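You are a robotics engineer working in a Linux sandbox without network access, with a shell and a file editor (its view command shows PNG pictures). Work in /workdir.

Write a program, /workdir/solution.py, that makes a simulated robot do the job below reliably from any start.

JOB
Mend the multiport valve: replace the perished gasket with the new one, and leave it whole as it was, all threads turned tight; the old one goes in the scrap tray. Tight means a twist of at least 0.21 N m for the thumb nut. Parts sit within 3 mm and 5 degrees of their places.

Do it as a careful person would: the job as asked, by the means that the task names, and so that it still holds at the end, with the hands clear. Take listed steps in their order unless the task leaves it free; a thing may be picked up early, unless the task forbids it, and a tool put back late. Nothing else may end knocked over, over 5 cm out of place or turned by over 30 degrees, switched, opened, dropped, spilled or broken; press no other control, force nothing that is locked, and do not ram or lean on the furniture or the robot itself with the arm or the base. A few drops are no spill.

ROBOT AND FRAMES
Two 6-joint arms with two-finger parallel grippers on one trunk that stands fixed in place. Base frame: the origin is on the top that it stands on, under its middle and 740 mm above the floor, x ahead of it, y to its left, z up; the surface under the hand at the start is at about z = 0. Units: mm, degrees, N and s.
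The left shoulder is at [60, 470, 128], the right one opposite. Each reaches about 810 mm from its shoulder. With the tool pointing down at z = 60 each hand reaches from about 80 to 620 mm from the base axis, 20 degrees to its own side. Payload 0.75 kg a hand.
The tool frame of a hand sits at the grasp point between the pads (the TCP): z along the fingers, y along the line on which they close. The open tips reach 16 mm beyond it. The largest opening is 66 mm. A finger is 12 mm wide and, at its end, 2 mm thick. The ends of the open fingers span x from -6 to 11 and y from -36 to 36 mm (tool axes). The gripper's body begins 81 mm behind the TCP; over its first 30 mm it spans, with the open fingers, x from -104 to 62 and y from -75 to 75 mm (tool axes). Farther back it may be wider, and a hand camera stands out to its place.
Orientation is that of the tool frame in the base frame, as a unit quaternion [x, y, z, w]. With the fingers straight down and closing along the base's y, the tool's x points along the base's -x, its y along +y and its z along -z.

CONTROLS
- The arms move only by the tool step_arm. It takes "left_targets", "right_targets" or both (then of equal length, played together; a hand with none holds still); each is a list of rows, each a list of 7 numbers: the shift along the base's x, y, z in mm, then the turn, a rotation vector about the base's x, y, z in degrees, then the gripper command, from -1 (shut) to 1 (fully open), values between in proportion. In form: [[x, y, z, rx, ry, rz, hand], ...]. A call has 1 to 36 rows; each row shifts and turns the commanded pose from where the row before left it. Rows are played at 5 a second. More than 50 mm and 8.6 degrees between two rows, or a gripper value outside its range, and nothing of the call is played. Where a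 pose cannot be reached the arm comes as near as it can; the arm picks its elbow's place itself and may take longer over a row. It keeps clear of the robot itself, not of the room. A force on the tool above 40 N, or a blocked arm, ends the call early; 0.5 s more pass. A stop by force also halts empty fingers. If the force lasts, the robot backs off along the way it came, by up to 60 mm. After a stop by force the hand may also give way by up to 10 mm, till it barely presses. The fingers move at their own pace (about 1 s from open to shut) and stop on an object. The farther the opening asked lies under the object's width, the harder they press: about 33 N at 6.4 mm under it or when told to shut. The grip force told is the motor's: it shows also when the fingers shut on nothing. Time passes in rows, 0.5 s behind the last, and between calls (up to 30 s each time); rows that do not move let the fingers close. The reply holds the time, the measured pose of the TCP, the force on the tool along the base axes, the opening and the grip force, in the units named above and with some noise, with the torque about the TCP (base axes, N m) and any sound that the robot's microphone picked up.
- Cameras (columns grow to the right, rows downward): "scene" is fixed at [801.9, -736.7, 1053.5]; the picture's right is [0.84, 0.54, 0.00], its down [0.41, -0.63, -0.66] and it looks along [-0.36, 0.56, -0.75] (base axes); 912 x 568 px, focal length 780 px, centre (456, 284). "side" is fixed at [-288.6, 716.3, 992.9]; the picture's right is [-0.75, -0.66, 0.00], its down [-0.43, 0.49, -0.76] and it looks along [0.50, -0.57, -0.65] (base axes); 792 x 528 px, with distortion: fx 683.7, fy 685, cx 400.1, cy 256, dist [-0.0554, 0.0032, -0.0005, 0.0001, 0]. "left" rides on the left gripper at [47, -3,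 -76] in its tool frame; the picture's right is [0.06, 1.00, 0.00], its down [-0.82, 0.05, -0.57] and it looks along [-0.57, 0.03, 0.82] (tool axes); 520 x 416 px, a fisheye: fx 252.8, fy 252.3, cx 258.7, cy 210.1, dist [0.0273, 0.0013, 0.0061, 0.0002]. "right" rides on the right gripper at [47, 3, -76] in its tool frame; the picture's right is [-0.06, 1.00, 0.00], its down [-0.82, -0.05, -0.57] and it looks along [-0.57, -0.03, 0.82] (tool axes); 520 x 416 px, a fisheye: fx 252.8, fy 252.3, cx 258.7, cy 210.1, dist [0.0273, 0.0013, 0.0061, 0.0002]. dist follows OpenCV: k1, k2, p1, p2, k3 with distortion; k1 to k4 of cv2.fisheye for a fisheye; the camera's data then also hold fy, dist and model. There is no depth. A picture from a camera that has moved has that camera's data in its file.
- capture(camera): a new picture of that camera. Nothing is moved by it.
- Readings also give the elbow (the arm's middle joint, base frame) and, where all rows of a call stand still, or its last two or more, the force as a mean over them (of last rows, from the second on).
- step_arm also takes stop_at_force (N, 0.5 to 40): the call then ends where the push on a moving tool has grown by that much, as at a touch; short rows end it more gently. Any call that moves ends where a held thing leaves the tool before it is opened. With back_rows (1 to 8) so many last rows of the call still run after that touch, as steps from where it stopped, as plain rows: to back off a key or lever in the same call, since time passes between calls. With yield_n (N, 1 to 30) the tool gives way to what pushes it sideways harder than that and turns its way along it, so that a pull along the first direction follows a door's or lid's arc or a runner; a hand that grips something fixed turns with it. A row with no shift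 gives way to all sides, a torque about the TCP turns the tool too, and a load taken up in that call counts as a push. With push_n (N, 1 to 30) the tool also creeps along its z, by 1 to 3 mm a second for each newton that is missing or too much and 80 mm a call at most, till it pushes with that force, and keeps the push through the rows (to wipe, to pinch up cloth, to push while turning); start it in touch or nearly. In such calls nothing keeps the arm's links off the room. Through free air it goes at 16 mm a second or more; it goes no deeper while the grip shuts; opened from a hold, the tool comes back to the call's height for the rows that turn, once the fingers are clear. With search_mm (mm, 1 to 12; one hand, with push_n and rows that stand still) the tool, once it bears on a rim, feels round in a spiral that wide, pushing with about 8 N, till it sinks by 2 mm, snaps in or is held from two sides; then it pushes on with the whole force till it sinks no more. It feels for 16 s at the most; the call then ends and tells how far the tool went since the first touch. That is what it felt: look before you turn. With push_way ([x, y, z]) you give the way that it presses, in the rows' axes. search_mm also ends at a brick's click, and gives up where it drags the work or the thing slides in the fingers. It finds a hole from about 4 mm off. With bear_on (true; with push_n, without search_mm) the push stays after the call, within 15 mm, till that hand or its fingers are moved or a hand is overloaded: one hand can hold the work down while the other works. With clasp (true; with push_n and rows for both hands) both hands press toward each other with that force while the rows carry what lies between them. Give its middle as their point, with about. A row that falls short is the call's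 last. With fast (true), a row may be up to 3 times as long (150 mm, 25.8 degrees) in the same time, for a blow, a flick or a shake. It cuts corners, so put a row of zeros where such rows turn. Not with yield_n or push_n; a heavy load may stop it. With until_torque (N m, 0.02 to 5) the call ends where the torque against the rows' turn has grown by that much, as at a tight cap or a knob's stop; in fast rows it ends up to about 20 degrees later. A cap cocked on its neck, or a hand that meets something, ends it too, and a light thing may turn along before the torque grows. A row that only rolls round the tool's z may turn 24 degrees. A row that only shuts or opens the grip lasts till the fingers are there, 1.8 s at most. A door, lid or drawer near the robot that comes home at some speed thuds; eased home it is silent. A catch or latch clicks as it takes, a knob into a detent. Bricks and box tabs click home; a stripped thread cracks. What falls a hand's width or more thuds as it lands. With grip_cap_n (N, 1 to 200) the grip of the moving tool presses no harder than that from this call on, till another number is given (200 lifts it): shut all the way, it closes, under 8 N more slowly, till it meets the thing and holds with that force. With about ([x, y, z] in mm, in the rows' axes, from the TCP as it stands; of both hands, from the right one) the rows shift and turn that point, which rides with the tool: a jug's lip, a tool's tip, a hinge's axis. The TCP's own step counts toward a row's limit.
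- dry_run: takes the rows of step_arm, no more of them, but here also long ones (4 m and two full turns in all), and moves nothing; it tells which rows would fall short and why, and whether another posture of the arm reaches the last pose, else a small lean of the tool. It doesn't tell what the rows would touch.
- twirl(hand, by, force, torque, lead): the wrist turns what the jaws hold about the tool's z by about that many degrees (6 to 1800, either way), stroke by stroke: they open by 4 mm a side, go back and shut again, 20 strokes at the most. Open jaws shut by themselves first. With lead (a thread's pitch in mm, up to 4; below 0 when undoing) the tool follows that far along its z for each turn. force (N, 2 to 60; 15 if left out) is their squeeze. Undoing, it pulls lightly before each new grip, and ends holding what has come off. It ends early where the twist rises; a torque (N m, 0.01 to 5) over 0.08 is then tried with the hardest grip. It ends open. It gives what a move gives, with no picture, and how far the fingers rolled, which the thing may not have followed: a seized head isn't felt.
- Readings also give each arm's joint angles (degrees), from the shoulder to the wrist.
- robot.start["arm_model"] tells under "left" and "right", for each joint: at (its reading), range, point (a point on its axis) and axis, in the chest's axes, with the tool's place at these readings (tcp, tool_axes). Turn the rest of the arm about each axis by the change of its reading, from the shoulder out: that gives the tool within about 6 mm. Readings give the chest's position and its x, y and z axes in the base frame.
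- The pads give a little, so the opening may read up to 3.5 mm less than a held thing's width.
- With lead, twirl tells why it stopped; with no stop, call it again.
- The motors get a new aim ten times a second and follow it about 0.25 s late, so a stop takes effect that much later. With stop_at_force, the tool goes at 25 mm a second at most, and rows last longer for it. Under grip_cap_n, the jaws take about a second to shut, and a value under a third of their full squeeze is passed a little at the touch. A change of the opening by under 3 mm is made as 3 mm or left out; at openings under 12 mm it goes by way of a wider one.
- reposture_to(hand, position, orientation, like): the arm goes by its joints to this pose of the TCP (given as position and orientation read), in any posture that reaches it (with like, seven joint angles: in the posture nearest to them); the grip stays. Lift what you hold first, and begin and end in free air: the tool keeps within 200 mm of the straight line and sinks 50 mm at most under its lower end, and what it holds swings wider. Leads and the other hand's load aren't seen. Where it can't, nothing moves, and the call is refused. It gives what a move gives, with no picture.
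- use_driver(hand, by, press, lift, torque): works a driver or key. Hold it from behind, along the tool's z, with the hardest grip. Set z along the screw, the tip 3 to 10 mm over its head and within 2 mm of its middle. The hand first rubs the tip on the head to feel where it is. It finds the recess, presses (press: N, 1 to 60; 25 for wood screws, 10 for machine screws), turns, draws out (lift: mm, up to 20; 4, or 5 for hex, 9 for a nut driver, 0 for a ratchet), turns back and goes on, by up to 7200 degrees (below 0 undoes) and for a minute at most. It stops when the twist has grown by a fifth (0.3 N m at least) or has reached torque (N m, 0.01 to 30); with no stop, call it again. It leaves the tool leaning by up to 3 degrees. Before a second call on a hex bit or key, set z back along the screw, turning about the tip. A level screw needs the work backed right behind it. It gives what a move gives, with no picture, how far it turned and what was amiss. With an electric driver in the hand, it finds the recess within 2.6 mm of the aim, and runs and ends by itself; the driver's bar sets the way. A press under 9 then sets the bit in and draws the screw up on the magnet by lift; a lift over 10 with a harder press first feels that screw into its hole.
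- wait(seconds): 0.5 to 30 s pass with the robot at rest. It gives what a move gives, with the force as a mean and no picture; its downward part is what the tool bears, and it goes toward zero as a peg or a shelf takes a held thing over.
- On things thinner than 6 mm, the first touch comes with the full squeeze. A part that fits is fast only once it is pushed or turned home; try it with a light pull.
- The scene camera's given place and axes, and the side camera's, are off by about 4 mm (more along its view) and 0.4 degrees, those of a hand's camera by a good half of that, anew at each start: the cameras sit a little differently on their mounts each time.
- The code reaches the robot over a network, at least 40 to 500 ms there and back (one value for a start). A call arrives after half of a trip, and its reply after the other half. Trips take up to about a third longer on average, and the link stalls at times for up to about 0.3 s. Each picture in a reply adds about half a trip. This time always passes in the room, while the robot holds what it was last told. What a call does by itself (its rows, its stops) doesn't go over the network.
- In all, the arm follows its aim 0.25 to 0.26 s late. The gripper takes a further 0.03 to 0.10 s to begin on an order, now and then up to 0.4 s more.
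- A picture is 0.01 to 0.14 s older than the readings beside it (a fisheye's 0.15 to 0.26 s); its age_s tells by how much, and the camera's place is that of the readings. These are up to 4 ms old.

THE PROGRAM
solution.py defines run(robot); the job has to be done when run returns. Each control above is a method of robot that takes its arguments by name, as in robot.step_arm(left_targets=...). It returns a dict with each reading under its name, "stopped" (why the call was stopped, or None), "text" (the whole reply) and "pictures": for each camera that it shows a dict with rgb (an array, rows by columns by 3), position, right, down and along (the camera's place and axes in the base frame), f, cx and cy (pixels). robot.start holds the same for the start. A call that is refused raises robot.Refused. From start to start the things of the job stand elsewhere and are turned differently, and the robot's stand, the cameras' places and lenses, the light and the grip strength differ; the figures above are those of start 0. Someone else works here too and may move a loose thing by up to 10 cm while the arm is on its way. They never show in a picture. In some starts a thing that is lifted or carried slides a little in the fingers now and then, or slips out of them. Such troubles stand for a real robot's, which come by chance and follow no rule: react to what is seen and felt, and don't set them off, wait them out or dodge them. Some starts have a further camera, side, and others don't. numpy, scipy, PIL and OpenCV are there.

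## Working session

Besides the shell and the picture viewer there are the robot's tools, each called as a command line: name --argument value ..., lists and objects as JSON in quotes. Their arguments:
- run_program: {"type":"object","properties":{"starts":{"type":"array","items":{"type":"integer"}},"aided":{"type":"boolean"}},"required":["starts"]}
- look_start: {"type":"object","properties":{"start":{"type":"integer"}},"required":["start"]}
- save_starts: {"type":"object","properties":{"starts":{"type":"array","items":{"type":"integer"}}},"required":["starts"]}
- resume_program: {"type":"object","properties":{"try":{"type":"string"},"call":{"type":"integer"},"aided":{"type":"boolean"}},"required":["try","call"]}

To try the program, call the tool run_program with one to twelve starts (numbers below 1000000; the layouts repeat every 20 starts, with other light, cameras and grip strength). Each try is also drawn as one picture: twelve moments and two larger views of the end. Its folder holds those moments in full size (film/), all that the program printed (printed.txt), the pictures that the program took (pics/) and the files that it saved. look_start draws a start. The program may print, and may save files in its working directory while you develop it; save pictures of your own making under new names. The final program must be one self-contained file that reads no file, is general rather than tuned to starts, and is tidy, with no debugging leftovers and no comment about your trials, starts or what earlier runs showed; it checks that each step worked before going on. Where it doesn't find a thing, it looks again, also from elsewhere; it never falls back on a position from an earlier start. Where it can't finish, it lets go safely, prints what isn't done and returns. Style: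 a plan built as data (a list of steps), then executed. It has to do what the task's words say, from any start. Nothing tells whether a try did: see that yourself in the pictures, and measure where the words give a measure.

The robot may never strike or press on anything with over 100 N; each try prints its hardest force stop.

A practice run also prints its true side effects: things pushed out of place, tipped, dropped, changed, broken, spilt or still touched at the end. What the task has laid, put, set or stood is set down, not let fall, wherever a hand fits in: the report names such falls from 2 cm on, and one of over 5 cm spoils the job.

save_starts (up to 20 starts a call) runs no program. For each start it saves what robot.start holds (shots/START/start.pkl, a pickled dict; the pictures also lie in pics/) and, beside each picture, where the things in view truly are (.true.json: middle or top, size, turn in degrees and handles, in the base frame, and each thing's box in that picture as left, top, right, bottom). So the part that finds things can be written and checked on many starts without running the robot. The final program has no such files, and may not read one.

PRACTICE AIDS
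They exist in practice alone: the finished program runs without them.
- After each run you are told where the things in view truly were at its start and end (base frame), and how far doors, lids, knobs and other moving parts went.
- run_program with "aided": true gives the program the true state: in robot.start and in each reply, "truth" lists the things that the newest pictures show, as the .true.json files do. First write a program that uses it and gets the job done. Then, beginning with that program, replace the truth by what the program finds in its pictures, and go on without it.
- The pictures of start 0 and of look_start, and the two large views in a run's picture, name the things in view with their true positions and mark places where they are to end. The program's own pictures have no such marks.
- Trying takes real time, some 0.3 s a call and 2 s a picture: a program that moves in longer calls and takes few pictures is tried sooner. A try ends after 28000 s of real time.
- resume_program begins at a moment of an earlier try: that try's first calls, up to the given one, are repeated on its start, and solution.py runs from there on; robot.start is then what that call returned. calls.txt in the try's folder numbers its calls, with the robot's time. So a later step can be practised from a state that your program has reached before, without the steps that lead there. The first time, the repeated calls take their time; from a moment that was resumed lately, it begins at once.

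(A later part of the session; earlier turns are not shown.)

```bash
cd /workdir/dev; cat arm.py room.py
```

```text
from find import *


# ---------------------------------------------------------------- arms

JOINTS = [0, 1, 3, 4, 5, 6]
PLAY = np.array([0.14, 0.74, 0.46, 0.14, 0.23, 0.19])  # degrees that friction lets each joint trail its command
SAG = np.array([0.0, 0.12, 0.08, 0.04, 0.0, 0.0])      # each joint's give, by its lever under the hand's weight
SLACK = np.array([1.5, 3.0, 6.0, 5.0, 5.0, 5.0])       # degrees that plans keep away from the joints' limits
SLEW = 76.5                                            # beyond this the first joint meets the trunk
CROOK = 8.0                                            # the wrist stays bent this far to one side
STRETCH = 26.0                                         # the elbow is too straight for fine work under this angle
DOWN = pose(R=np.diag([-1.0, 1.0, -1.0]))
OPEN = 66.0
PAD_ASIDE = 3.0  # how far along the tool's x the middle of the pads lies


class Trouble(Exception):
    """A step did not go as planned."""


def heading(T):
    """The yaw of a tool pose, told by the line on which the fingers close."""
    return float(np.degrees(np.arctan2(-T[0, 1], T[1, 1])))


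def gap_between(A, B):
    """The shift and turn, along the base's axes, that lead from A to B."""
    return twist(pose(B[:3, 3] - A[:3, 3], B[:3, :3] @ A[:3, :3].T))


def between(A, B, share):
    step = nudge(gap_between(A, B) * share)
    return pose(A[:3, 3] + step[:3, 3], step[:3, :3] @ A[:3, :3])


def leaning(lean, ahead, aside=0.0):
    """The tool's pose, leant about its closing line, when its point (aside, 0, ahead) is at the origin."""
    return pose(R=turn("y", lean)) @ DOWN @ pose((-aside, 0, -ahead))


class Arm:
    """One arm: its kinematics, the error of its readings as learnt from pictures, and its moves."""

    def __init__(self, robot, side):
        self.robot, self.side = robot, side
        model = robot.start["arm_model"][side]
        chest = pose(robot.start["chest position"])
        self.zero, self.limits = np.array(model["at"])[JOINTS], np.array(model["range"])[JOINTS] + [2.0, -2.0]
        self.limits[0, 1], self.limits[4, 0] = SLEW, CROOK
        self.axes = np.array(model["axis"], float)[JOINTS]
        self.axes /= np.linalg.norm(self.axes, axis=1)[:, None]
        self.points = apply(chest, np.array(model["point"])[JOINTS])
        self.tool = chest @ pose(model["tcp"], Rotation.from_matrix(np.array(model["tool_axes"]).T).as_matrix())
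        self.shoulder, self.outward = self.points[1], np.sign(self.points[1][1])
        self.wrist = apply(inv(self.tool), self.points[4])
        self.length = norm(self.points[2] - self.points[1]) + norm(self.points[4] - self.points[2])
        self.error = np.zeros(12)
        self.covariance = np.diag(np.array([1.0, 1.0, 1.0, 3.0, 3.0, 3.0, 14.0, 14.0, 4.0, 0.7, 0.7, 2.0]) ** 2)
        self.mount = mount_of(side)
        self.lag, self.opening, self.told = np.zeros(6), OPEN, OPEN
        self.load, self.grasp, self.hold, self.heard = None, None, None, ""
        self.read(robot.start)

    def read(self, reply):
        self.q = np.array(reply[self.side + "_joint angles"], float)[JOINTS]
        T, J = self.chain(self.q)
        miss = np.array(reply[self.side + "_position"]) - T[:3, 3]
        self.q += np.clip(J[:3].T @ np.linalg.solve(J[:3] @ J[:3].T + 30 * np.eye(3), miss), -0.05, 0.05)
        self.gap, self.borne = reply[self.side + "_finger_gap"], reply[self.side + "_force"][2]
        self.wrist_torque = float(np.array(reply[self.side + "_torque"]) @ T[:3, 2])
        self.heard += str(reply.get("heard", ""))
        self.reply = reply  # DEV

    # -- kinematics

    def chain(self, q):
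        """The tool's pose at these joint angles, as the robot reads it, and its Jacobian per degree."""
        T, axes, points = np.eye(4), np.zeros((6, 3)), np.zeros((6, 3))
        for j, (axis, point) in enumerate(zip(self.axes, self.points)):
            axes[j], points[j] = T[:3, :3] @ axis, T[:3, :3] @ point + T[:3, 3]
            R = cv2.Rodrigues(axis * np.radians(q[j] - self.zero[j]))[0]
            T = T @ pose(point - R @ point, R)
        T = T @ self.tool
        return T, np.vstack([np.radians(np.cross(axes, T[:3, 3] - points).T), axes.T])

    def stand(self, error):
        """The error of the arm's stand, as a pose."""
        return pose(self.points[0]) @ nudge(error[6:]) @ pose(-self.points[0])

    def true(self, q, error=None):
        error = self.error if error is None else error
        return self.stand(error) @ self.chain(q + error[:6])[0]

    @property
    def T(self):
        return self.true(self.q)

    def learn(self, T, covariance):
        """Take in that the tool is truly at T; the covariance is along the tool's axes."""
        here = self.T
        H = np.array([twist(inv(here) @ self.true(self.q, self.error + 0.01 * e)) for e in np.eye(12)]).T / 0.01
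        self.covariance += np.diag(np.array([0, 0, 0, 0.04, 0.04, 0.04, 0.2, 0.2, 0.2, 0, 0, 0]) ** 2)
        noise = 2 * covariance + np.diag(np.array([0.15, 0.15, 0.15, 0.05, 0.05, 0.05]) ** 2)
        gain = self.covariance @ H.T @ np.linalg.inv(H @ self.covariance @ H.T + noise)
        self.error += gain @ twist(inv(here) @ T)
        self.covariance = (np.eye(12) - gain @ H) @ self.covariance

    def solve(self, T, near=None, slack=0.0):
        """Joint angles that put the tool truly at T, going on from those given as near; or None."""
        goal = inv(self.stand(self.error)) @ T
        out, was = apply(goal, self.wrist) - self.shoulder, self.points[4] - self.shoulder
        bearing = np.degrees(np.arctan2(out[1], out[0]) - np.arctan2(was[1], was[0]))
        slew = self.zero[0] + bearing * self.axes[0, 2]
        if norm(out) > self.length or slew - self.error[0] > SLEW + 0.5:
            return None
        if near is None:
            q = np.array([slew, 10.0, 70.0, 0.0, 90.0, 0.0])
            now, J = self.chain(q)
            q[5] = wrap(heading(goal) - heading(now)) * np.sign(J[5, 5])
        else:
            q = near + self.error[:6]
        for _ in range(25):
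            now, J = self.chain(q)
            miss = gap_between(now, goal)
            if np.abs(miss).max() < 0.005:
                bent, q = q[2] > STRETCH + 16 * slack, q - self.error[:6]
                q[5] = wrap(q[5]) if near is None else q[5]
                inside = (q > self.limits[:, 0] + slack * SLACK) & (q < self.limits[:, 1] - slack * SLACK)
                return q if bent and inside.all() else None
            step = np.linalg.solve(J.T @ J + 1e-4 * np.eye(6), J.T @ miss)
            q = q + step / max(1.0, np.abs(step).max() / 25)
            q[2] = max(q[2], STRETCH - 10)
        return None

    def lifted(self, q, height):
        """Joint angles straight over those given; where that is out of reach, with the shoulder raised instead."""
        above = self.solve(raised(self.true(q), height), q, 0.5) if height else q
        reared = q + height / 8 * np.array([0, -1, 0, 0, np.cos(np.radians(q[3])), 0])
        return np.clip(reared, *self.limits.T) if above is None else above

    def trace(self, poses):
        """Joint angles through these poses, one after the other."""
        path = [self.q]
        for T in poses:
            path.append(self.solve(T, path[-1], -0.3))
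            if path[-1] is None:
                raise Trouble(f"the {self.side} hand cannot reach {np.round(T[:3, 3])}")
        return path[1:]

    def line(self, goal, pace):
        """Joint angles along the straight line to the goal, pace mm a row."""
        here, step = self.T, gap_between(self.T, goal)
        count = int(max(norm(step[:3]) / pace, norm(step[3:]) / np.clip(pace / 2, 1, 7.5))) + 1
        return self.trace([between(here, goal, (k + 1) / count) for k in range(count)])

    # -- the load: grasp is the tool's pose on it as it was taken, hold its pose in the tool frame now

    @property
    def pads(self):
        return pose((PAD_ASIDE, 0, self.load.kind.pad))

    @property
    def swing(self):
        """How far the load has turned about the line on which the fingers close."""
        return twist(self.hold @ self.grasp)[4]

    def swung(self, angle):
        """The hold, were the load to swing that much further."""
        return self.pads @ pose(R=turn("y", angle)) @ inv(self.pads) @ self.hold

    # -- moves

    def command(self, q):
        """The commanded pose under which the arm hangs at these joint angles."""
        return self.chain(q + SAG * self.chain(q)[1][2])[0]

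    def play(self, steps, **options):
        """Play rows; a change of the opening comes first, in a row of its own."""
        steps = [np.zeros(6)] * (self.opening != self.told) + list(steps)
        rows, self.told = [[*(float(x) for x in step), self.opening / 33 - 1] for step in steps], self.opening
        reply = self.robot.step_arm(**{self.side + "_targets": rows}, **options)
        self.read(reply)
        if reply["stopped"]:
            self.lag = np.zeros(6)
            if not options.keys() & {"until_torque", "search_mm", "stop_at_force"}:
                raise Trouble(reply["stopped"])
        return reply["stopped"]

    def follow(self, path, rest=0, touching=False, **options):
        """Lead the joints along a path, commanding each beyond its friction's play.

        What is left between command and arm counts as a press if the hand is touching, else as the arm's own error.
        """
        q, lag, steps, marks = self.q, self.lag, [], []
        aim = self.command(q + lag)
        first = np.clip(lag + 12 * (path[0] - q), -PLAY, PLAY)
        if np.abs(first - lag).max() > 0.3 and not touching:
            path = [q] + list(path)
        for goal in path:
            lag = np.clip(lag + 12 * (goal - q), -PLAY, PLAY) if goal is not q else lag + 0.85 * (first - lag)
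            q, before = goal, aim
            aim = self.command(q + lag)
            step = gap_between(before, aim)
            parts = int(max(norm(step[:3]) / 49, norm(step[3:]) / 8.5)) + 1
            steps += [step / parts] * parts
            marks += [q + lag] * parts
        steps += [np.zeros(6)] * rest
        marks += marks[-1:] * rest
        for k in range(0, len(steps), 35):
            before = self.q
            if self.play(steps[k:k + 35], **options):
                return True
            self.lag = marks[k:k + 35][-1] - self.q
            if not touching:
                self.lag = np.clip(self.lag, -PLAY, PLAY)
                self.lag += 0.5 * (np.abs(self.q - before) > 0.15) * (lag - self.lag)
        return False

    def move(self, goal, pace=8.0, rest=2, touching=False):
        self.follow(self.line(goal, pace), rest, touching)

    def rise(self, height):
        self.follow(list(np.linspace(self.q, self.lifted(self.q, height), int(height / 6) + 2)[1:]), rest=2)

    def settle(self, goal, aside, up, point=(0, 0, 0)):
        """Correct what friction has left over on the way to a pose, till a point of the tool is this near to it."""
        for _ in range(4):
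            d = gap_between(self.T @ pose(point), goal @ pose(point))
            if norm(d[:2]) < aside and abs(d[2]) < up and norm(d[3:]) < 0.5 + 0.5 * aside:
                break
            self.move(goal)

    def press(self, force, rows, **options):
        """Push down with a force. The call that ends it with a stop brings the command back to the arm."""
        if not self.play([np.zeros(6)] * rows, push_n=force, push_way=[0, 0, -1], **options):
            self.play([np.array([0, 0, -1.0, 0, 0, 0])] * 6, stop_at_force=0.5)

    def relax(self):
        """Take the command back to where the arm is, so that it presses on nothing."""
        self.play([gap_between(self.command(self.q + self.lag), self.command(self.q))])
        self.lag = np.zeros(6)

    def grip(self, opening, cap=200.0):
        self.opening = opening
        self.play([np.zeros(6)], grip_cap_n=cap)

    def view(self):
        """A new picture of the hand's camera, placed where the camera is thought to be."""
        view = View(self.robot.capture(camera=self.side)["pictures"][self.side])
        view.T = self.T @ self.mount
        hide_fingers(view, self.mount, self.gap)
        return view
from arm import *


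# ---------------------------------------------------------------- planning

FINGER_CUTS = [(16, -1, 10.5, 2.5), (11, -3, 11, 4.5), (6, -5, 11.5, 6.5), (-6, -9, 13.5, 12), (-20, -14, 16, 18),
               (-35, -20, 19, 25), (-50, -25, 20, 32), (-66, -25, 22, 38)]  # z, x from and to, thickness
FINGER = np.array([(x, y, z) for z, x0, x1, thick in FINGER_CUTS for x in np.linspace(x0, x1, 3) for y in (0, thick)])
HOUSING = np.vstack([np.reshape(np.meshgrid(*(np.linspace(lo, hi, (hi - lo) // 26 + 2) for lo, hi in box)), (3, -1)).T
                     for box in [((-30, 25), (-75, 75), (-111, -81)), ((-104, -30), (-25, 25), (-140, -90)),
                                 ((30, 62), (-12, 12), (-105, -70)), ((-30, 30), (-30, 30), (-230, -130))]])
LEANS = [(0, 8, -8), (15, -15), (22, -22), (30, -30), (38, -38), (46, -46)]
RISES = (0, 35, 75, 130, 200)
FAR = 60.0


def hand_at(gap):
    """Points on the hand, in the tool frame."""
    finger = FINGER + [0, gap / 2, 0]
    return np.vstack([finger, finger * [1, -1, 1], HOUSING])


MARGINS = np.interp(-hand_at(0)[:, 2], [-16, 10, 80], [0.5, 3, 10])


def grasps(kind, T, lean):
    """The tool's poses, leant this far from the vertical, on a thing that has the pose T; in the thing's frame."""
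    hand, found = hand_at(kind.opening), []
    for grip in kind.grips:
        up = (T @ grip)[2, :3]
        slant = np.degrees(np.arctan2(up[0], up[2])) if up[2] < 0.9 else 0.0
        tool = T @ grip @ leaning(slant + lean, kind.pad, PAD_ASIDE)
        rise = max(0.05 * abs(lean), 2.5 - apply(tool, hand)[:, 2].min())
        grasp = inv(T) @ raised(tool, rise)
        if (up[2] > 0.9 or abs(up[1]) < 0.2) and rise < 9 and (distance(kind.solids, apply(grasp, hand)) > MARGINS).all():
            found.append(grasp)
    return found


@dataclass(eq=False)
class Part:
    """A thing in the room. Its state is fixed, seated, loose, astray, held or lost."""
    name: str
    T: np.ndarray
    state: str
    turns: float = 0.0  # how far a nut is from tight

    def __post_init__(self):
        self.kind = KINDS[self.name]


class Room:
    """Where everything is, and the grasps and ways that keep clear of it."""

    def __init__(self, arms):
        self.arms, self.floor = arms, Floor()
        self.parts = {name: Part(name, flat(300, 300 if name == "new gasket" else -300), "lost") for name in KINDS}
        self.parts["robot"] = Part("robot", np.eye(4), "fixed")

    def standing(self, *but):
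        return [part for part in self.parts.values() if part.state not in ("held", "lost") and part not in but]

    def space(self, points, but=None, far=FAR):
        """How far each point is from the standing things, far at the most."""
        space = np.full(len(points), far)
        for part in self.standing(but):
            local = apply(inv(part.T), points)
            near = np.linalg.norm(local, axis=1) < part.kind.size + far
            if near.any():
                space[near] = np.minimum(space[near], distance(part.kind.solids, local[near]))
        return space

    def clearance(self, T, gap, but=None, arm=None):
        """How much room the hand has to spare at a pose; with the arm's load, however it swings, if an arm is given."""
        points, margins = hand_at(gap), MARGINS
        if arm and arm.load:
            swings = (-90, -45, 0, 45, 90) if arm.load.kind.hang else (0,)
            load = np.vstack([apply(arm.swung(angle), arm.load.kind.shell[::3]) for angle in swings])
            points, margins = np.vstack([points, load]), np.r_[margins, np.zeros(len(load))]
        points = apply(T, points)
        return float((np.minimum(self.space(points, but), points[:, 2]) - margins).min())

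    def reach(self, arm, part, T, slack=1.0):
        """Joint angles over the tool pose T, if the hand can get down to the part from there; else None."""
        low = arm.solve(T, None, slack) if T[2, 2] < -0.55 else None
        high = None if low is None else arm.solve(raised(T, part.kind.lift), low, slack - 0.3)
        if high is None or min(self.clearance(raised(T, z), part.kind.opening, part) for z in (0, 20)) < 5 * (slack - 1):
            return None
        return high

    def deliver(self, arm, part, grasp, goals, slack=1.0):
        """Of groups of goals for a part, the best in the first group that this grasp reaches, and the joints over it."""
        for group in goals:
            options = [(goal, self.reach(arm, part, goal @ grasp, slack)) for goal in group]
            options = [option for option in options if option[1] is not None]
            if options:
                return min(options, key=lambda option: effort(option[1]))
        return None

    def choose(self, part, goals):
        """The arm and the least leaning grasp that take a part to one of the arm's goals, and the joints over it."""
        goals = {arm: goals(arm) for arm in self.arms}
        for leans in LEANS:
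            options = [(arm, grasp, self.reach(arm, part, part.T @ grasp), abs(lean))
                       for lean in leans for grasp in grasps(part.kind, part.T, lean) for arm in self.arms]
            for arm, grasp, q, _ in sorted((o for o in options if o[2] is not None), key=lambda o: effort(o[2]) + 3 * o[3]):
                if self.deliver(arm, part, grasp, goals[arm]):
                    return arm, grasp, q
        return None

    def rightable(self, arm, part, T):
        """Whether a part that is not upright can be taken at the pose T with a good lean toward its top."""
        return any(self.reach(arm, part, T @ grasp) is not None
                   for lean in (38, -38) for grasp in grasps(part.kind, T, lean) if -grasp[2, 2] > T[2, 2])

    def spots(self, part, rest, arm, count=10):
        """Groups of poses on free, bare table where the arm can lay a part down, the nearest to the valve first."""
        radius = np.hypot(*apply(rest, part.kind.shell)[:, :2].T).max()
        places = np.array([arm.shoulder * [1, 1, 0] + polar(reach, arm.outward * bearing)
                           for reach in range(240, 520, 20) for bearing in range(-72, 20, 3)])
        disc = np.array([polar(r, a) for r in np.linspace(0.3, 1, 4) * (radius + 15) for a in range(0, 360, 20)])
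        spare = self.space(places + [0, 0, 8], part, radius + (60.0 if tilt_of(rest) < 15 else 130.0)) - radius
        cost = np.linalg.norm(places - self.parts["body"].T[:3, 3], axis=1) - 3 * spare
        cramped = self.space(places + [0, 0, 180], part, 140.0) < 135
        cost[cramped | (spare < 30) | (np.abs(places[:, 1]) + radius > 580)] = np.inf
        cost[self.floor.at(self.floor.bare > 0.45, places[:, None] + disc).mean(1) < 0.9] = np.inf
        groups = []
        while len(groups) < count and np.isfinite(cost.min()):
            place = places[cost.argmin()]
            poses = [flat(*place, yaw) @ rest for yaw in range(0, 360, 45)]
            groups.append([T for T in poses if tilt_of(T) < 15 or self.rightable(arm, part, T)])
            cost[np.linalg.norm(places - place, axis=1) < 45] = np.inf
        return groups

    def draw(self, arm):
        """The tool's poses that draw a swung load over its far end, on a free spot, till it lies level."""
        part, swing = arm.load, arm.swing
        shell, level = part.kind.shell, arm.swung(-swing)
        tip = shell[np.linalg.norm(apply(inv(arm.pads) @ arm.hold, shell), axis=1).argmax()]
        for steepest in (60, 80, 100):
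            for goal in sum(self.spots(part, part.kind.rests[0], arm), []):
                poses = []
                for share in np.linspace(1, 0, 20):
                    T = goal @ inv(level) @ arm.swung(share * np.clip(swing, -steepest, steepest) - swing)
                    shift = [*(apply(goal, tip) - apply(T, tip))[:2], -apply(T, shell)[:, 2].min()]
                    poses.append(pose(shift) @ T @ inv(arm.swung((share - 1) * swing)))
                if all(self.reach(arm, part, raised(T, 3)) is not None for T in poses[::-6]):
                    return poses
        raise Trouble(f"there is no place to lay the {part.name} down")

    def vantage(self, arm, point, away, roll=0.0):
        """Joint angles at which the tool points at a place from that far away; or None."""
        for lean in (0, 15, -15, 30, -30, 45, -45):
            poses = [flat(*point, yaw) @ leaning(lean, away) for yaw in range(0, 360, 20)]
            options = [(arm.solve(T, None, 1.0), T) for T in poses]
            for q, T in sorted((o for o in options if o[0] is not None), key=lambda o: abs(o[0][5] - roll)):
                if self.clearance(T, OPEN, None, arm) > 20:
                    return q
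        return None

    def sweep(self, nut, seat):
        """The arm, grasp and range of yaws of the strokes that turn a nut best."""
        options = []
        for lean in (0, 12, -12, 20, -20, 28, -28, 36, -36, 44, -44):
            grasp = nut.kind.grips[0] @ leaning(lean, nut.kind.pad)
            for arm in self.arms:
                poses = [seat @ flat(0, 0, 0, yaw) @ grasp for yaw in range(0, 360, 10)]
                q, first = None, 0
                for k, T in enumerate(poses * 2):
                    q = arm.solve(raised(T, THREAD), q, 0.9)
                    if q is None or self.clearance(T, nut.kind.opening, nut) < 0:
                        q, first = None, k + 1
                    elif k - first >= 4:
                        options.append((10 * (k - first) + 0.1 * q[2], arm, grasp, (10 * first, 10 * k)))
            if any(option[0] > 110 for option in options):
                break
        return max(options, key=lambda option: option[0])[1:] if options else None

    def walk(self, arm, corners, wanted):
        """Joint angles, row by row, through the corners, slow where there is little room; None if there is too little.

        Near its two ends the way may be as narrow as they are.
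        """
        path, corners = [arm.q], list(corners)
        ends = [(arm.true(q)[:3, 3], self.clearance(arm.true(q), arm.gap, None, arm)) for q in (arm.q, corners[-1])]
        while corners and len(path) < 200:
            here, J = arm.true(path[-1]), arm.chain(path[-1])[1]
            room, aways = self.clearance(here, arm.gap, None, arm), [norm(here[:3, 3] - end) for end, _ in ends]
            if room < min(wanted, *(least - 3 + 0.1 * away for away, (_, least) in zip(aways, ends))):
                return None
            ahead, pace = corners[0] - path[-1], np.clip(min(room, 10 + 0.6 * min(aways)), 8, 42)
            rows = max(norm(J[:3] @ ahead) / pace, norm(J[3:] @ ahead) / 8)
            step = ahead / rows if rows > 1 else corners.pop(0) - path[-1]
            if np.abs(step).max() > 1e-6:
                path.append(path[-1] + step)
        return None if corners else path[1:] or path

    def route(self, arm, goal):
        """The lowest free way to the joint angles of the goal."""
        ups, downs = ({rise: arm.lifted(q, rise) for rise in RISES} for q in (arm.q, goal))
        for wanted in (18, 8):
            for up, down in sorted(((a, b) for a in RISES for b in RISES), key=sum):
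                path = self.walk(arm, [ups[up], downs[down], goal], wanted)
                if path:
                    return path
        raise Trouble(f"no free way for the {arm.side} arm")


def effort(q):
    """How awkward a posture is: a straight elbow and a wound wrist count against it."""
    return 0.5 * abs(q[5]) + 0.5 * abs(q[3]) - min(q[2], 80)
```

```bash
cd /workdir/dev; sed -n 1,330p job.py
```

```text
from room import *


# ---------------------------------------------------------------- looking

DOUBTS = {"seated": (0.8, 0.8, 0.4, 0.3, 0.3, 1.5), "loose": (4, 4, 1.5, 0.7, 0.7, 4),
          "astray": (4, 4, 4, 4, 4, 4), "held": (2.5, 0.4, 2.5, 0.2, 4, 2)}
OUTLOOKS = [(170, 240), (380, 240), (330, 450)]  # places on each arm's side from which the bench is seen


class Scout:
    """Moves the hands about and keeps the room's record true to what their cameras show."""

    def __init__(self, robot):
        self.robot, self.view, self.arms = robot, None, [Arm(robot, side) for side in ("left", "right")]
        self.room, self.busy = Room(self.arms), None
        self.parts, self.body = self.room.parts, self.room.parts["body"]

    def travel(self, arm, q):
        """Take an arm to these joint angles, once the other is out of its way."""
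        if self.busy not in (None, arm):
            self.retire(self.busy)
        self.busy = arm
        arm.follow(self.room.route(arm, q), rest=2)

    def retire(self, arm):
        self.travel(arm, arm.solve(pose((290, 490 * arm.outward, 260)) @ DOWN))
        self.busy = None

    def visit(self, arm, point, away, roll=0.0):
        """Point the hand at a place from that far away, if it can be done."""
        q = self.room.vantage(arm, point, away, roll)
        if q is not None:
            arm.opening = 0.0 if arm.load else OPEN
            self.travel(arm, q)
        return q is not None

    def known(self):
        """The parts whose looks and places are known."""
        return [part for part in self.parts.values() if part.state != "lost" and part.name != "leaflet"]

    def model(self, arm, part, T, times=1):
        """A part at a pose, ready to be fitted with so many times the doubt that its state leaves."""
        doubt = None if part.state == "fixed" else times * np.array(DOUBTS[part.state])
        return Thing(part.kind.solids, T, doubt, pivot=inv(T) @ arm.T @ arm.pads if part is arm.load else part.kind.middle(T))

    def refit(self, arm, part, things):
        """Seek farther for a part that fits badly; for a load, through every way in which it may have swung."""
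        others = [Thing(other.solids, other.T, None, False) for other in things.values() if other is not things[part]]
        swings = range(-140, 141, 20) if part is arm.load and things[part].support < 0.55 else ()
        tries = [self.model(arm, part, T, 3) for T in [arm.T @ arm.swung(angle) for angle in swings] or [part.T]]
        for thing in tries:
            fit(self.view, [thing, *others], None, (30, 22, 16, 10, 6, 4, 2.5, 2))
        say("wide", part.name, things[part].support, *(f"{t.seen}/{t.support:.2f}" for t in tries))  # DEV
        best = max(tries + [things[part]], key=lambda thing: thing.seen * thing.support ** 2)
        return best if best.support > things[part].support + 0.1 else things[part]

    def look(self, arm, target=None, rough=False):
        """Fit what is near the hand to a new picture, and give the parts that are where they were thought to be.

        The valve's body corrects the arm's readings; the poses of the target and of the load are renewed.
        """
        view = self.view = arm.view()
        if arm.load:
            arm.load.T = arm.T @ arm.hold
        note_view(self, arm)  # DEV
        things = {part: self.model(arm, part, part.T) for part in self.known() if norm((part.T - view.T)[:2, 3]) < 330}
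        if not any(thing.edges for thing in things.values()):
            return set()
        doubt, reaches = [2, 2, 2, 0.7, 0.7, 0.7], (10, 6, 4, 2.5, 2)
        if rough:
            bounds = self.body.T[:2, 3:] + [-70, 70]
            shown = candidates(view, VALVE.solids, VALVE.paints, [yaw_of(self.body.T)], bounds, 1)[0][0]
            view.T = self.body.T @ inv(shown) @ view.T
            doubt, reaches = [12, 12, 8, 4, 4, 4], (16, 12, 8, 5, 3, 2)
        fit(view, list(things.values()), doubt, reaches, inv(arm.mount))
        for part in things.keys() & {target, arm.load}:
            if things[part].support < 0.7:
                things[part] = self.refit(arm, part, things)
        seen = {part for part, thing in things.items() if thing.support > 0.42 and thing.seen > 15}
        before = arm.T  # DEV
        if self.body in seen and things[self.body].seen > 60:
            arm.learn(view.T @ inv(arm.mount), view.covariance)
        shift = arm.T @ arm.mount @ inv(view.T)
        note_look(self, arm, things, shift, before, target)  # DEV
        view.T = arm.T @ arm.mount
        for part in seen & {target, arm.load}:
            part.T = shift @ things[part].T
        if arm.load in seen:
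            arm.hold = inv(arm.T) @ arm.load.T
        for part in things.keys() - {target}:
            if part.state == "loose" and things[part].due > 30 and things[part].support < 0.2:
                say("gone?", part.name, things[part].due, things[part].support)  # DEV
                self.spot(part, part.T[:3, 3])
        return seen

    def seat_of(self, part):
        return self.body.T @ SEATS[part.name]

    def misfit(self, part, seat):
        """How far a part is from its seat: sideways, upward, tilted and turned."""
        d = inv(seat) @ part.T
        return norm(d[:2, 3]), d[2, 3], tilt_of(d), wrap(yaw_of(d), part.kind.period) if part.kind.period else 0.0

    def spot(self, part, aim):
        """Look in the last picture for a lost part round a place: on the table, on the valve and in its seat."""
        view, kind = self.view, part.kind
        known = [other for other in self.known() if other is not part]
        for other in self.room.standing(part):
            if other.kind is kind or other.name == "leaflet":
                view.hide(apply(other.T, other.kind.shell))
        guessed = [guess for level in ((0, 12) if kind.packing else (0,))
                   for guess in guesses(view, kind, aim[:2, None] + [-170, 170], level)]
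        at_valve = part.name in SEATS and norm(part.T[:2, 3] - self.body.T[:2, 3]) < 200
        if at_valve:
            seat = raised(self.seat_of(part), min(part.turns, THREAD))
            guessed += [(seat, 0.5), (pose(seat[:3, 3], part.T[:3, :3]), 0.5)]
            for level in (seat[2, 3] + 12, 107 if self.parts["cover"].state == "seated" else 80):
                guessed += guesses(view, kind, self.body.T[:2, 3:] + [-90, 90], level, 2)
        thing = find(view, kind, guessed, [Thing(other.kind.solids, other.T, None, False) for other in known])
        note_spot(self, part, thing)  # DEV
        if thing is None:
            return False
        part.T, part.state = thing.T, "loose" if apply(thing.T, kind.shell)[:, 2].min() < 15 else "astray"
        if at_valve and part.name in NUTS:
            aside, up, tilt, _ = self.misfit(part, self.seat_of(part))
            if aside < 3 and abs(up) < THREAD + 3 and tilt < 6:
                part.state, part.turns = "seated", up
        if kind.packing and 6 < part.T[2, 3] < 20:
            self.parts["card"].T, self.parts["card"].state = flat(*part.T[:2, 3]), "fixed"
        return True

    def locate(self, part):
        """Look for a lost part round where it was last, then all over the bench."""
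        last = part.T[:3, 3] * [1, 1, 0]
        aims = [last] + [last + polar(110, angle) for angle in (45, 135, 225, 315)]
        aims += [np.array([x, side * y, 0.0]) for side in (1, -1) for x, y in OUTLOOKS]
        for aim in aims:
            arms = [arm for arm in self.arms if arm.load] or sorted(self.arms, key=lambda a: norm(aim - a.shoulder))
            for arm in arms:
                if self.visit(arm, aim, 240):
                    self.look(arm)
                    if self.spot(part, aim):
                        return
                    break
        raise Trouble(f"the {part.name} is not to be found")

    def find_valve(self):
        def views():
            for camera in ("scene", "side"):
                if camera in self.robot.start["pictures"]:
                    yield View(self.robot.capture(camera=camera)["pictures"][camera])
            for arm in self.arms:
                if self.visit(arm, (220, 40 * arm.outward, 0), 330):
                    yield arm.view()

        for view in views():
            valve = find(view, VALVE, guesses(view, VALVE, BENCH))
            if valve:
                self.body.T, self.body.state = flat(*valve.T[:2, 3], 0, yaw_of(valve.T)), "fixed"
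                for name in SEATS.keys() - {"new gasket"}:
                    self.parts[name].T, self.parts[name].state = self.body.T @ SEATS[name], "seated"
                return
        raise Trouble("the valve is not to be found")

    def find_camera(self, arm):
        """Learn how a camera sits on its hand, from pictures of the fingers before several backgrounds."""
        shots = [(View(self.robot.start["pictures"][arm.side]), OPEN)]
        for roll in (70, -70, 140, 0):
            shots.append((arm.view(), arm.gap))
            arm.mount, share = fit_mount(shots, mount_of(arm.side))
            say("mount", twist(inv(mount_of(arm.side)) @ arm.mount), share)  # DEV
            if share > 0.7:
                return
            self.visit(arm, (290, 400 * arm.outward, 0), 260, roll)
        raise Trouble(f"the {arm.side} camera does not show its fingers")

    def calibrate(self, arm):
        """Learn the error of an arm's readings from three views of the valve."""
        count = 0
        for away, roll in ((130, 0), (90, 80), (60, -80), (110, 130), (80, -130), (160, 40)):
            if count < 3 and self.visit(arm, raised(self.body.T, 148)[:3, 3], away, roll):
                count += self.body in self.look(arm, rough=not count)
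        if count < 3:
            raise Trouble(f"the {arm.side} camera does not show the valve")

    def recentre(self, arm):
        """Put down to the first sight of the valve what an arm has taken for the shift of its stand."""
        for part in self.room.standing(self.parts["robot"]):
            part.T = flat(*-arm.error[6:8]) @ part.T
        arm.error[6:8] = 0

    def survey(self):
        """Find the valve, tune both arms on it, and map the rest of the bench."""
        for arm in self.arms:
            self.busy = None
            self.retire(arm)
            self.find_camera(arm)
        self.find_valve()
        for arm in self.arms:
            self.calibrate(arm)
            if arm is self.arms[0]:
                self.recentre(arm)
            for x, y in OUTLOOKS:
                aim = np.array([x, y * arm.outward, 0.0])
                if self.visit(arm, aim, 300):
                    self.look(arm)
                    self.room.floor.add(self.view)
                    for name in ("new gasket", "tray"):
                        if self.parts[name].state == "lost":
                            self.spot(self.parts[name], aim)
        leaflet = self.room.floor.leaflet()
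        if leaflet is not None:
            self.parts["leaflet"].T, self.parts["leaflet"].state = leaflet, "fixed"
        for name in ("new gasket", "tray"):
            if self.parts[name].state == "lost":
                self.locate(self.parts[name])


# ---------------------------------------------------------------- handling

TIGHT = 0.38  # N m at the wrist, which leaves well over the twist asked for once its friction is taken off
FIRM = 0.31   # N m that will do if the pads slip before that
SWUNG = 14.0  # degrees by which a load may swing in the fingers before it is put down and taken anew


class Spanner:
    """A hand round a thumb nut. It keeps count of how many turns the nut is from tight."""

    def __init__(self, arm, nut, seat, grasp, yaw):
        self.arm, self.nut, self.seat, self.grasp, self.yaw = arm, nut, seat, grasp, yaw

    def pose(self, yaw, turns):
        return self.seat @ flat(0, 0, np.clip(turns, 0, THREAD), yaw) @ self.grasp

    def swing(self, to, opening, **options):
        """Go round the nut to a yaw; with shut fingers the nut turns too."""
        arm, nut, shut, start = self.arm, self.nut, not opening, self.yaw
        yaws = np.linspace(start, to, int(abs(to - start) / 8) + 2)[1:]
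        if shut and arm.opening:
            arm.settle(self.pose(start, nut.turns), 2.0, 3.0)
        arm.opening = opening
        stopped = arm.follow(arm.trace([self.pose(yaw, nut.turns + shut * (yaw - start) / 360) for yaw in yaws]),
                             touching=shut, **options)
        middle = (start + to) / 2
        self.yaw = middle + wrap(yaw_of(inv(self.seat) @ arm.T @ inv(self.grasp)) - middle)
        nut.turns += shut * (self.yaw - start) / 360
        note_swing(self, shut, stopped)  # DEV
        if shut and abs(arm.gap - nut.kind.width) > 4:
            raise Trouble(f"the fingers have lost {nut.name}")
        return stopped


class Mechanic(Scout):
    """The steps of the job. Each starts from the room as it is, so it can be tried again."""

    def approach(self, part, ways):
        """Bring an open hand over a part, and see that the part is still there.

        The grasp is to serve for the first of the ways that can be gone; each gives an arm's goals for the part.
        """
        for _ in range(5):
            if part.state == "lost":
                self.locate(part)
            choice = next(filter(None, (self.room.choose(part, goals) for goals in ways)), None)
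            if choice is None:
                raise Trouble(f"no grasp takes the {part.name} to its place")
            arm, grasp, q = choice
            arm.opening, was = part.kind.opening, part.T
            self.travel(arm, q)
            if part not in self.look(arm, part):
                part.state = "lost"
            elif norm(twist(inv(was) @ part.T)) < 10:
                return arm, grasp
        raise Trouble(f"the {part.name} does not stay in sight")

    def take(self, arm, part, grasp):
        """Go down to a part and shut the fingers on it."""
        arm.move(raised(part.T @ grasp, 2), rest=1)
        arm.settle(part.T @ grasp, 0.9, 1.3)
        arm.relax()
        arm.grip(0.0)
        note_arm(self, arm, "took", part)  # DEV
        if not 0.8 * part.kind.width - 1 < arm.gap < 1.05 * part.kind.width + 1.3:
            raise Trouble(f"the fingers missed the {part.name}")
        squared = twist(inv(arm.T) @ part.T @ grasp) * [1, 0, 1, 0, 1, 1]
        arm.load, arm.grasp, arm.hold, part.state = part, grasp, nudge(squared) @ inv(grasp), "held"

    def pick(self, part, ways):
        """Take a part and lift it, with a pull that grows by steps till it comes away."""
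        arm, grasp = self.approach(part, ways)
        state = part.state
        self.take(arm, part, grasp)
        low = arm.T
        for pull in (6, 11, 16, 22):
            arm.move(raised(low, pull), 3.0, 1, touching=True)
            if arm.T[2, 3] - low[2, 3] > 3.5:
                arm.move(raised(low, part.kind.lift), 5.0)
                if part.kind.hang:
                    arm.rise(part.kind.hang)
                return self.check_load(arm)
        self.release(arm, state)
        if part.name in NUTS:
            part.state, part.turns = "seated", THREAD - 0.8
        raise Trouble(f"the {part.name} does not come away")

    def check_load(self, arm, in_the_open=True):
        """See how the load lies in the fingers now. Close to its seat it may be hard to see."""
        part = arm.load
        if arm.gap < 0.5 * part.kind.width:
            raise Trouble(f"the {part.name} has slipped out")
        if part not in self.look(arm) and in_the_open:
            raise Trouble(f"the {part.name} is not seen in the fingers")
        if part.kind.hang and abs(arm.swing) > SWUNG:
            raise Trouble(f"the {part.name} has swung in the fingers")

    def carry(self, part, goals):
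        """Bring a part over one of its goals; where no grasp serves for that, by way of the table."""
        relays = [partial(self.room.spots, part, rest) for rest in part.kind.stages or part.kind.rests]
        ways = [lambda arm: goals(arm) if tilt_of(part.T) < 60 else [], *relays]
        for _ in range(6):
            if part.state != "held":
                self.pick(part, ways)
            arm = self.busy
            options = ((way, self.room.deliver(arm, part, inv(arm.hold), way(arm), 0.3)) for way in ways)
            way, found = next((option for option in options if option[1]), (None, None))
            if found is None:
                break
            self.travel(arm, arm.lifted(found[1], part.kind.hang))
            self.check_load(arm)
```

```bash
cd /workdir/dev; sed -n 330,640p job.py
```

```text
            self.check_load(arm)
            if way not in relays:
                return arm, found[0]
            self.set_down(arm, found[0])
        raise Trouble(f"the {part.name} cannot be taken to its place")

    def height(self, arm, goal):
        return (arm.T @ arm.hold)[2, 3] - goal[2, 3]

    def sink(self, arm, goal, start, end):
        """Lower the load between two heights over its goal, in short steps; tell whether it came to bear."""
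        behind = 0.0
        for height in np.linspace(start, end, int(np.ceil((start - end) / 2.2)) + 1)[1:]:
            arm.move(raised(goal, height) @ inv(arm.hold), 2.3, 1, touching=True)
            note_sink(self, arm, goal, height)  # DEV
            before, behind = behind, self.height(arm, goal) - height
            if (behind > 3.2 and behind > before + 1.2 > 2.2) or (behind > 1 and arm.borne > 19):
                return True
        return False

    def release(self, arm, state="loose"):
        """Let go of the load, and see from above how it has come to lie."""
        part = arm.load
        arm.relax()
        part.T, part.state, arm.load = arm.T @ arm.hold, state, None
        arm.grip(part.kind.opening)
        arm.move(raised(arm.T, 36), 6.0)
        if part not in self.look(arm, part):
            part.state = "lost"

    def set_down(self, arm, goal):
        part = arm.load
        arm.move(raised(goal, 5) @ inv(arm.hold), rest=1)
        if not self.sink(arm, goal, 5, -12) or self.height(arm, goal) > 5:
            raise Trouble(f"the {part.name} does not come to stand")
        self.release(arm)
        if part.state == "lost" or tilt_of(goal) > 15:
            part.state = "lost"
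            self.locate(part)

    def lay(self, arm):
        """Put down a load that has swung in the fingers."""
        poses = self.room.draw(arm)
        self.travel(arm, arm.solve(raised(poses[0], 30)))
        arm.move(raised(poses[0], 16), 5.0, 1)
        self.sink(arm, poses[0] @ arm.hold, 16, -8)
        offsets = np.linspace(arm.T[2, 3] - poses[0][2, 3] - 1, 0, len(poses))
        arm.follow(arm.trace([raised(T, offset) for T, offset in zip(poses, offsets)]), touching=True)
        arm.hold = arm.swung(-arm.swing)
        self.release(arm)

    def let_go(self, arm):
        """Lower a load, however it lies in the fingers, till it bears on a free spot, and open them."""
        if not any(self.visit(arm, group[0][:3, 3], 125) for group in self.room.spots(arm.load, UPRIGHT, arm)):
            raise Trouble(f"there is no place to lay the {arm.load.name} down")
        self.sink(arm, raised(arm.T @ arm.hold, -125), 125, 0)
        self.release(arm)

    def enter(self, arm, goal, mouth):
        """Line the load up over a height at which it enters something, and lower it in; if it bears, feel for the way."""
        for _ in range(4):
            if self.height(arm, goal) < mouth + 1:
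                arm.move(raised(arm.T, mouth + 4 - self.height(arm, goal)), 3.0, 1)
            arm.move(raised(goal, mouth + 4) @ inv(arm.hold), 6.0)
            self.check_load(arm, False)
            arm.settle(raised(goal, mouth + 2.5) @ inv(arm.hold), 0.5, 1.3, arm.hold[:3, 3])
            self.sink(arm, goal, mouth + 2.5, mouth - 6)
            if self.height(arm, goal) > mouth - 2.5:
                arm.relax()
                arm.press(5, 3, search_mm=4)
            if self.height(arm, goal) < mouth - 2.5 and norm((arm.T @ arm.hold - goal)[:2, 3]) < 4:
                return
        raise Trouble(f"the {arm.load.name} does not go in")

    def reach_round(self, nut):
        """Put an open hand round a nut. Gives its spanner, the ends of its strokes and the pose by which it came."""
        seat = self.seat_of(nut)
        sweep = self.room.sweep(nut, seat)
        if sweep is None:
            raise Trouble(f"{nut.name} cannot be turned")
        arm, grasp, (lo, hi) = sweep
        yaw = (lo + hi) / 2
        spanner = Spanner(arm, nut, seat, grasp, yaw)
        stroke = spanner.pose(yaw, nut.turns)
        for lean in sum(LEANS, ()):
            entry = stroke @ pose((0, 0, nut.kind.pad), turn("y", lean)) @ pose((0, 0, -nut.kind.pad))
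            q = self.room.reach(arm, nut, entry)
            if q is not None:
                arm.opening = nut.kind.opening
                self.travel(arm, q)
                if nut not in self.look(arm, nut) or self.misfit(nut, seat)[0] > 4:
                    nut.state = "lost"
                    raise Trouble(f"{nut.name} is not on its stud")
                arm.move(entry, rest=1)
                if lean:
                    arm.move(stroke, rest=1)
                return spanner, lo, hi, inv(stroke) @ entry
        raise Trouble(f"the hand cannot get round {nut.name}")

    def leave(self, spanner, yaw, entry):
        arm, nut = spanner.arm, spanner.nut
        arm.relax()
        spanner.swing(yaw, nut.kind.opening)
        nut.T = raised(spanner.seat, np.clip(nut.turns, 0, THREAD))
        entry = spanner.pose(yaw, nut.turns) @ entry
        arm.move(entry, rest=0)
        arm.move(raised(entry, 34), 6.0)

    # -- the steps

    def unscrew(self, name):
        nut = self.parts[name]
        if nut.state == "lost":
            self.locate(nut)
        if nut.state != "seated" or nut.turns > THREAD:
            return
        spanner, lo, hi, entry = self.reach_round(nut)
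        for _ in range(int(8 * 360 / (hi - lo)) + 2):
            if nut.turns < THREAD + 0.35:
                spanner.swing(lo, nut.kind.opening)
                spanner.swing(min(hi, lo + 360 * (THREAD + 0.5 - nut.turns)), 0.0, grip_cap_n=200)
        self.leave(spanner, (lo + hi) / 2, entry)

    def park(self, name):
        part = self.parts[name]
        if name in NUTS:
            self.unscrew(name)
        if part.state != "loose" or part.T[2, 3] > 10 or tilt_of(part.T) > 15:
            self.set_down(*self.carry(part, partial(self.room.spots, part, part.kind.rests[0])))

    def scrap(self, name):
        part, tray = self.parts[name], self.parts["tray"]

        def goals(_):
            return [[flat(*tray.T[:2, 3], 4, yaw) for yaw in range(0, 360, 15)]]

        for _ in range(3):
            if tray.state == "lost":
                self.locate(tray)
            arm, goal = self.carry(part, goals)
            if tray not in self.look(arm, tray):
                tray.state = "lost"
            elif norm(tray.T[:2, 3] - goal[:2, 3]) < 12:
                self.set_down(arm, pose((*tray.T[:2, 3], 4), goal[:3, :3]))
                if norm(part.T[:2, 3] - tray.T[:2, 3]) < 30:
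                    return
        raise Trouble(f"the {name} is not in the tray")

    def fit_in(self, name):
        part = self.parts[name]
        part.turns = THREAD if name in NUTS else 0.0
        seat = raised(self.seat_of(part), part.turns)
        if name == "lever":
            seat[:2, 3] = self.parts["rotor"].T[:2, 3]
        arm, goal = self.carry(part, lambda _: [[seat @ flat(0, 0, 0, yaw)
                                                 for yaw in np.arange(0, 360, part.kind.period or 15)]])
        for mouth in part.kind.mouths:
            self.enter(arm, goal, mouth)
        arm.heard = ""
        if self.height(arm, goal) > 4:
            arm.move(raised(goal, 3) @ inv(arm.hold), 3.0, 1, touching=True)
        self.sink(arm, goal, self.height(arm, goal), -5)
        for force in (14, 20, 28):
            if name == "lever" and "snap" not in arm.heard:
                arm.press(force, 14)
                note_sink(self, arm, goal, force)  # DEV
        snapped = "snap" in arm.heard
        self.check_load(arm, False)
        say("held misfit", name, *self.misfit(part, seat))  # DEV
        if not snapped and norm(self.misfit(part, seat)[:2]) > 4.5:
            raise Trouble(f"the {name} has not gone down into its place")
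        self.release(arm)
        aside, up, tilt, yaw = self.misfit(part, seat)
        say("misfit", name, aside, up, tilt, yaw, snapped)  # DEV
        sits = snapped and abs(up) < 5 if name == "lever" else abs(up) < 2.4 and tilt < 3 and abs(yaw) < 3.5
        if part.state == "lost" or aside > 2.4 or not sits:
            if name == "lever":
                self.park(name)
                self.align("rotor")
            raise Trouble(f"the {name} does not sit in its place")
        part.T, part.state = seat @ flat(0, 0, 0, yaw_of(inv(seat) @ part.T)), "seated"

    def screw(self, name):
        nut = self.parts[name]
        if nut.state == "lost":
            self.locate(nut)
        if nut.state != "seated":
            self.fit_in(name)
        spanner, lo, hi, entry = self.reach_round(nut)
        arm, tight, firm = spanner.arm, False, 0
        for _ in range(int(9 * 360 / (hi - lo)) + 4):
            spanner.swing(hi, nut.kind.opening)
            if spanner.swing(lo, 0.0, grip_cap_n=24, until_torque=0.2) or -arm.wrist_torque > 0.2:
                for _ in range(6):
                    if not tight and spanner.yaw > lo + 4:
                        spanner.swing(max(lo, spanner.yaw - 9), 0.0, grip_cap_n=200)
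                        firm += -arm.wrist_torque > FIRM
                        tight = -arm.wrist_torque > TIGHT or firm > 4
            if tight:
                break
        self.leave(spanner, (lo + hi) / 2, entry)
        nut.state = "loose"
        seen = nut in self.look(arm, nut)
        nut.state = "seated"
        up = self.misfit(nut, spanner.seat)[1]
        say("screwed", name, nut.turns, up, tight)  # DEV
        if not (tight and seen and up < 2):
            nut.turns = np.clip(up, 0.0, THREAD)
            if tight and seen:
                self.unscrew(name)
                nut.state = "loose"
            raise Trouble(f"{name} is not tight")

    def align(self, name):
        """Turn the rotor or the lever in its seat till it points as it did."""
        part = self.parts[name]
        seat = self.seat_of(part)
        for _ in range(4):
            arm, grasp = self.approach(part, [lambda _: [[seat]]])
            yaw = self.misfit(part, seat)[3]
            say("yaw", name, yaw)  # DEV
            if abs(yaw) < 2:
                return
            self.take(arm, part, grasp)
            arm.move(part.T @ flat(0, 0, 0, -yaw) @ inv(arm.hold), 4.0, touching=True)
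            self.release(arm, "seated")
        raise Trouble(f"the {name} does not point as it did")

    def clear_hands(self):
        if self.busy:
            self.retire(self.busy)

    # -- troubles

    def recover(self):
        """After a trouble: note a load that is gone, free the fingers, back off, and put down a load that is awry."""
        arm = self.busy
        if arm is None:
            return
        arm.relax()
        if arm.load and arm.gap < 0.5 * arm.load.kind.width:
            arm.load.T, arm.load.state, arm.load = arm.T @ arm.hold, "lost", None
        if not arm.load:
            arm.grip(min(OPEN, max(arm.opening, arm.gap + 14 * (not arm.opening))))
        hang = arm.load.kind.hang if arm.load else 0.0
        if arm.T[2, 3] < 230:
            arm.rise(36 + hang)
        if arm.load and arm.load not in self.look(arm):
            self.let_go(arm)
        elif hang and abs(arm.swing) > SWUNG:
            self.lay(arm)

    def attempt(self, step, *names):
        """Try a step a few times; tell whether it was done."""
        for tries in range(5):
            try:
                if tries:
                    self.recover()
                step(self, *names)
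                return True
            except (Trouble, self.robot.Refused) as trouble:
                print(f"{step.__name__} {' '.join(names)}: {trouble}")
        return False

    def unload(self):
        if self.busy and self.busy.load:
            self.let_go(self.busy)

    def give_up(self):
        """Put down what is held and take the hands away."""
        for step in (Mechanic.recover, Mechanic.unload, Mechanic.clear_hands):
            self.attempt(step)


PLAN = [
    (Mechanic.survey,),
    (Mechanic.park, "lever"),
    *[(step, nut) for nut in NUTS for step in (Mechanic.unscrew, Mechanic.park)],
    (Mechanic.park, "cover"),
    (Mechanic.park, "rotor"),
    (Mechanic.scrap, "old gasket"),
    (Mechanic.fit_in, "new gasket"),
    (Mechanic.fit_in, "rotor"),
    (Mechanic.fit_in, "cover"),
    *[(step, nut) for nut in NUTS for step in (Mechanic.fit_in, Mechanic.screw)],
    (Mechanic.align, "rotor"),
    (Mechanic.fit_in, "lever"),
    (Mechanic.align, "lever"),
    (Mechanic.clear_hands,),
]


def run(robot):
    mechanic = Mechanic(robot)
    for done, step in enumerate(PLAN):
        if not mechanic.attempt(*step):
            mechanic.give_up()
            print("Not done:", "; ".join(" ".join([action.__name__, *names]) for action, *names in PLAN[done:]))
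            return
    print("The valve is whole again, with the new gasket in it; the old one is in the tray.")
```

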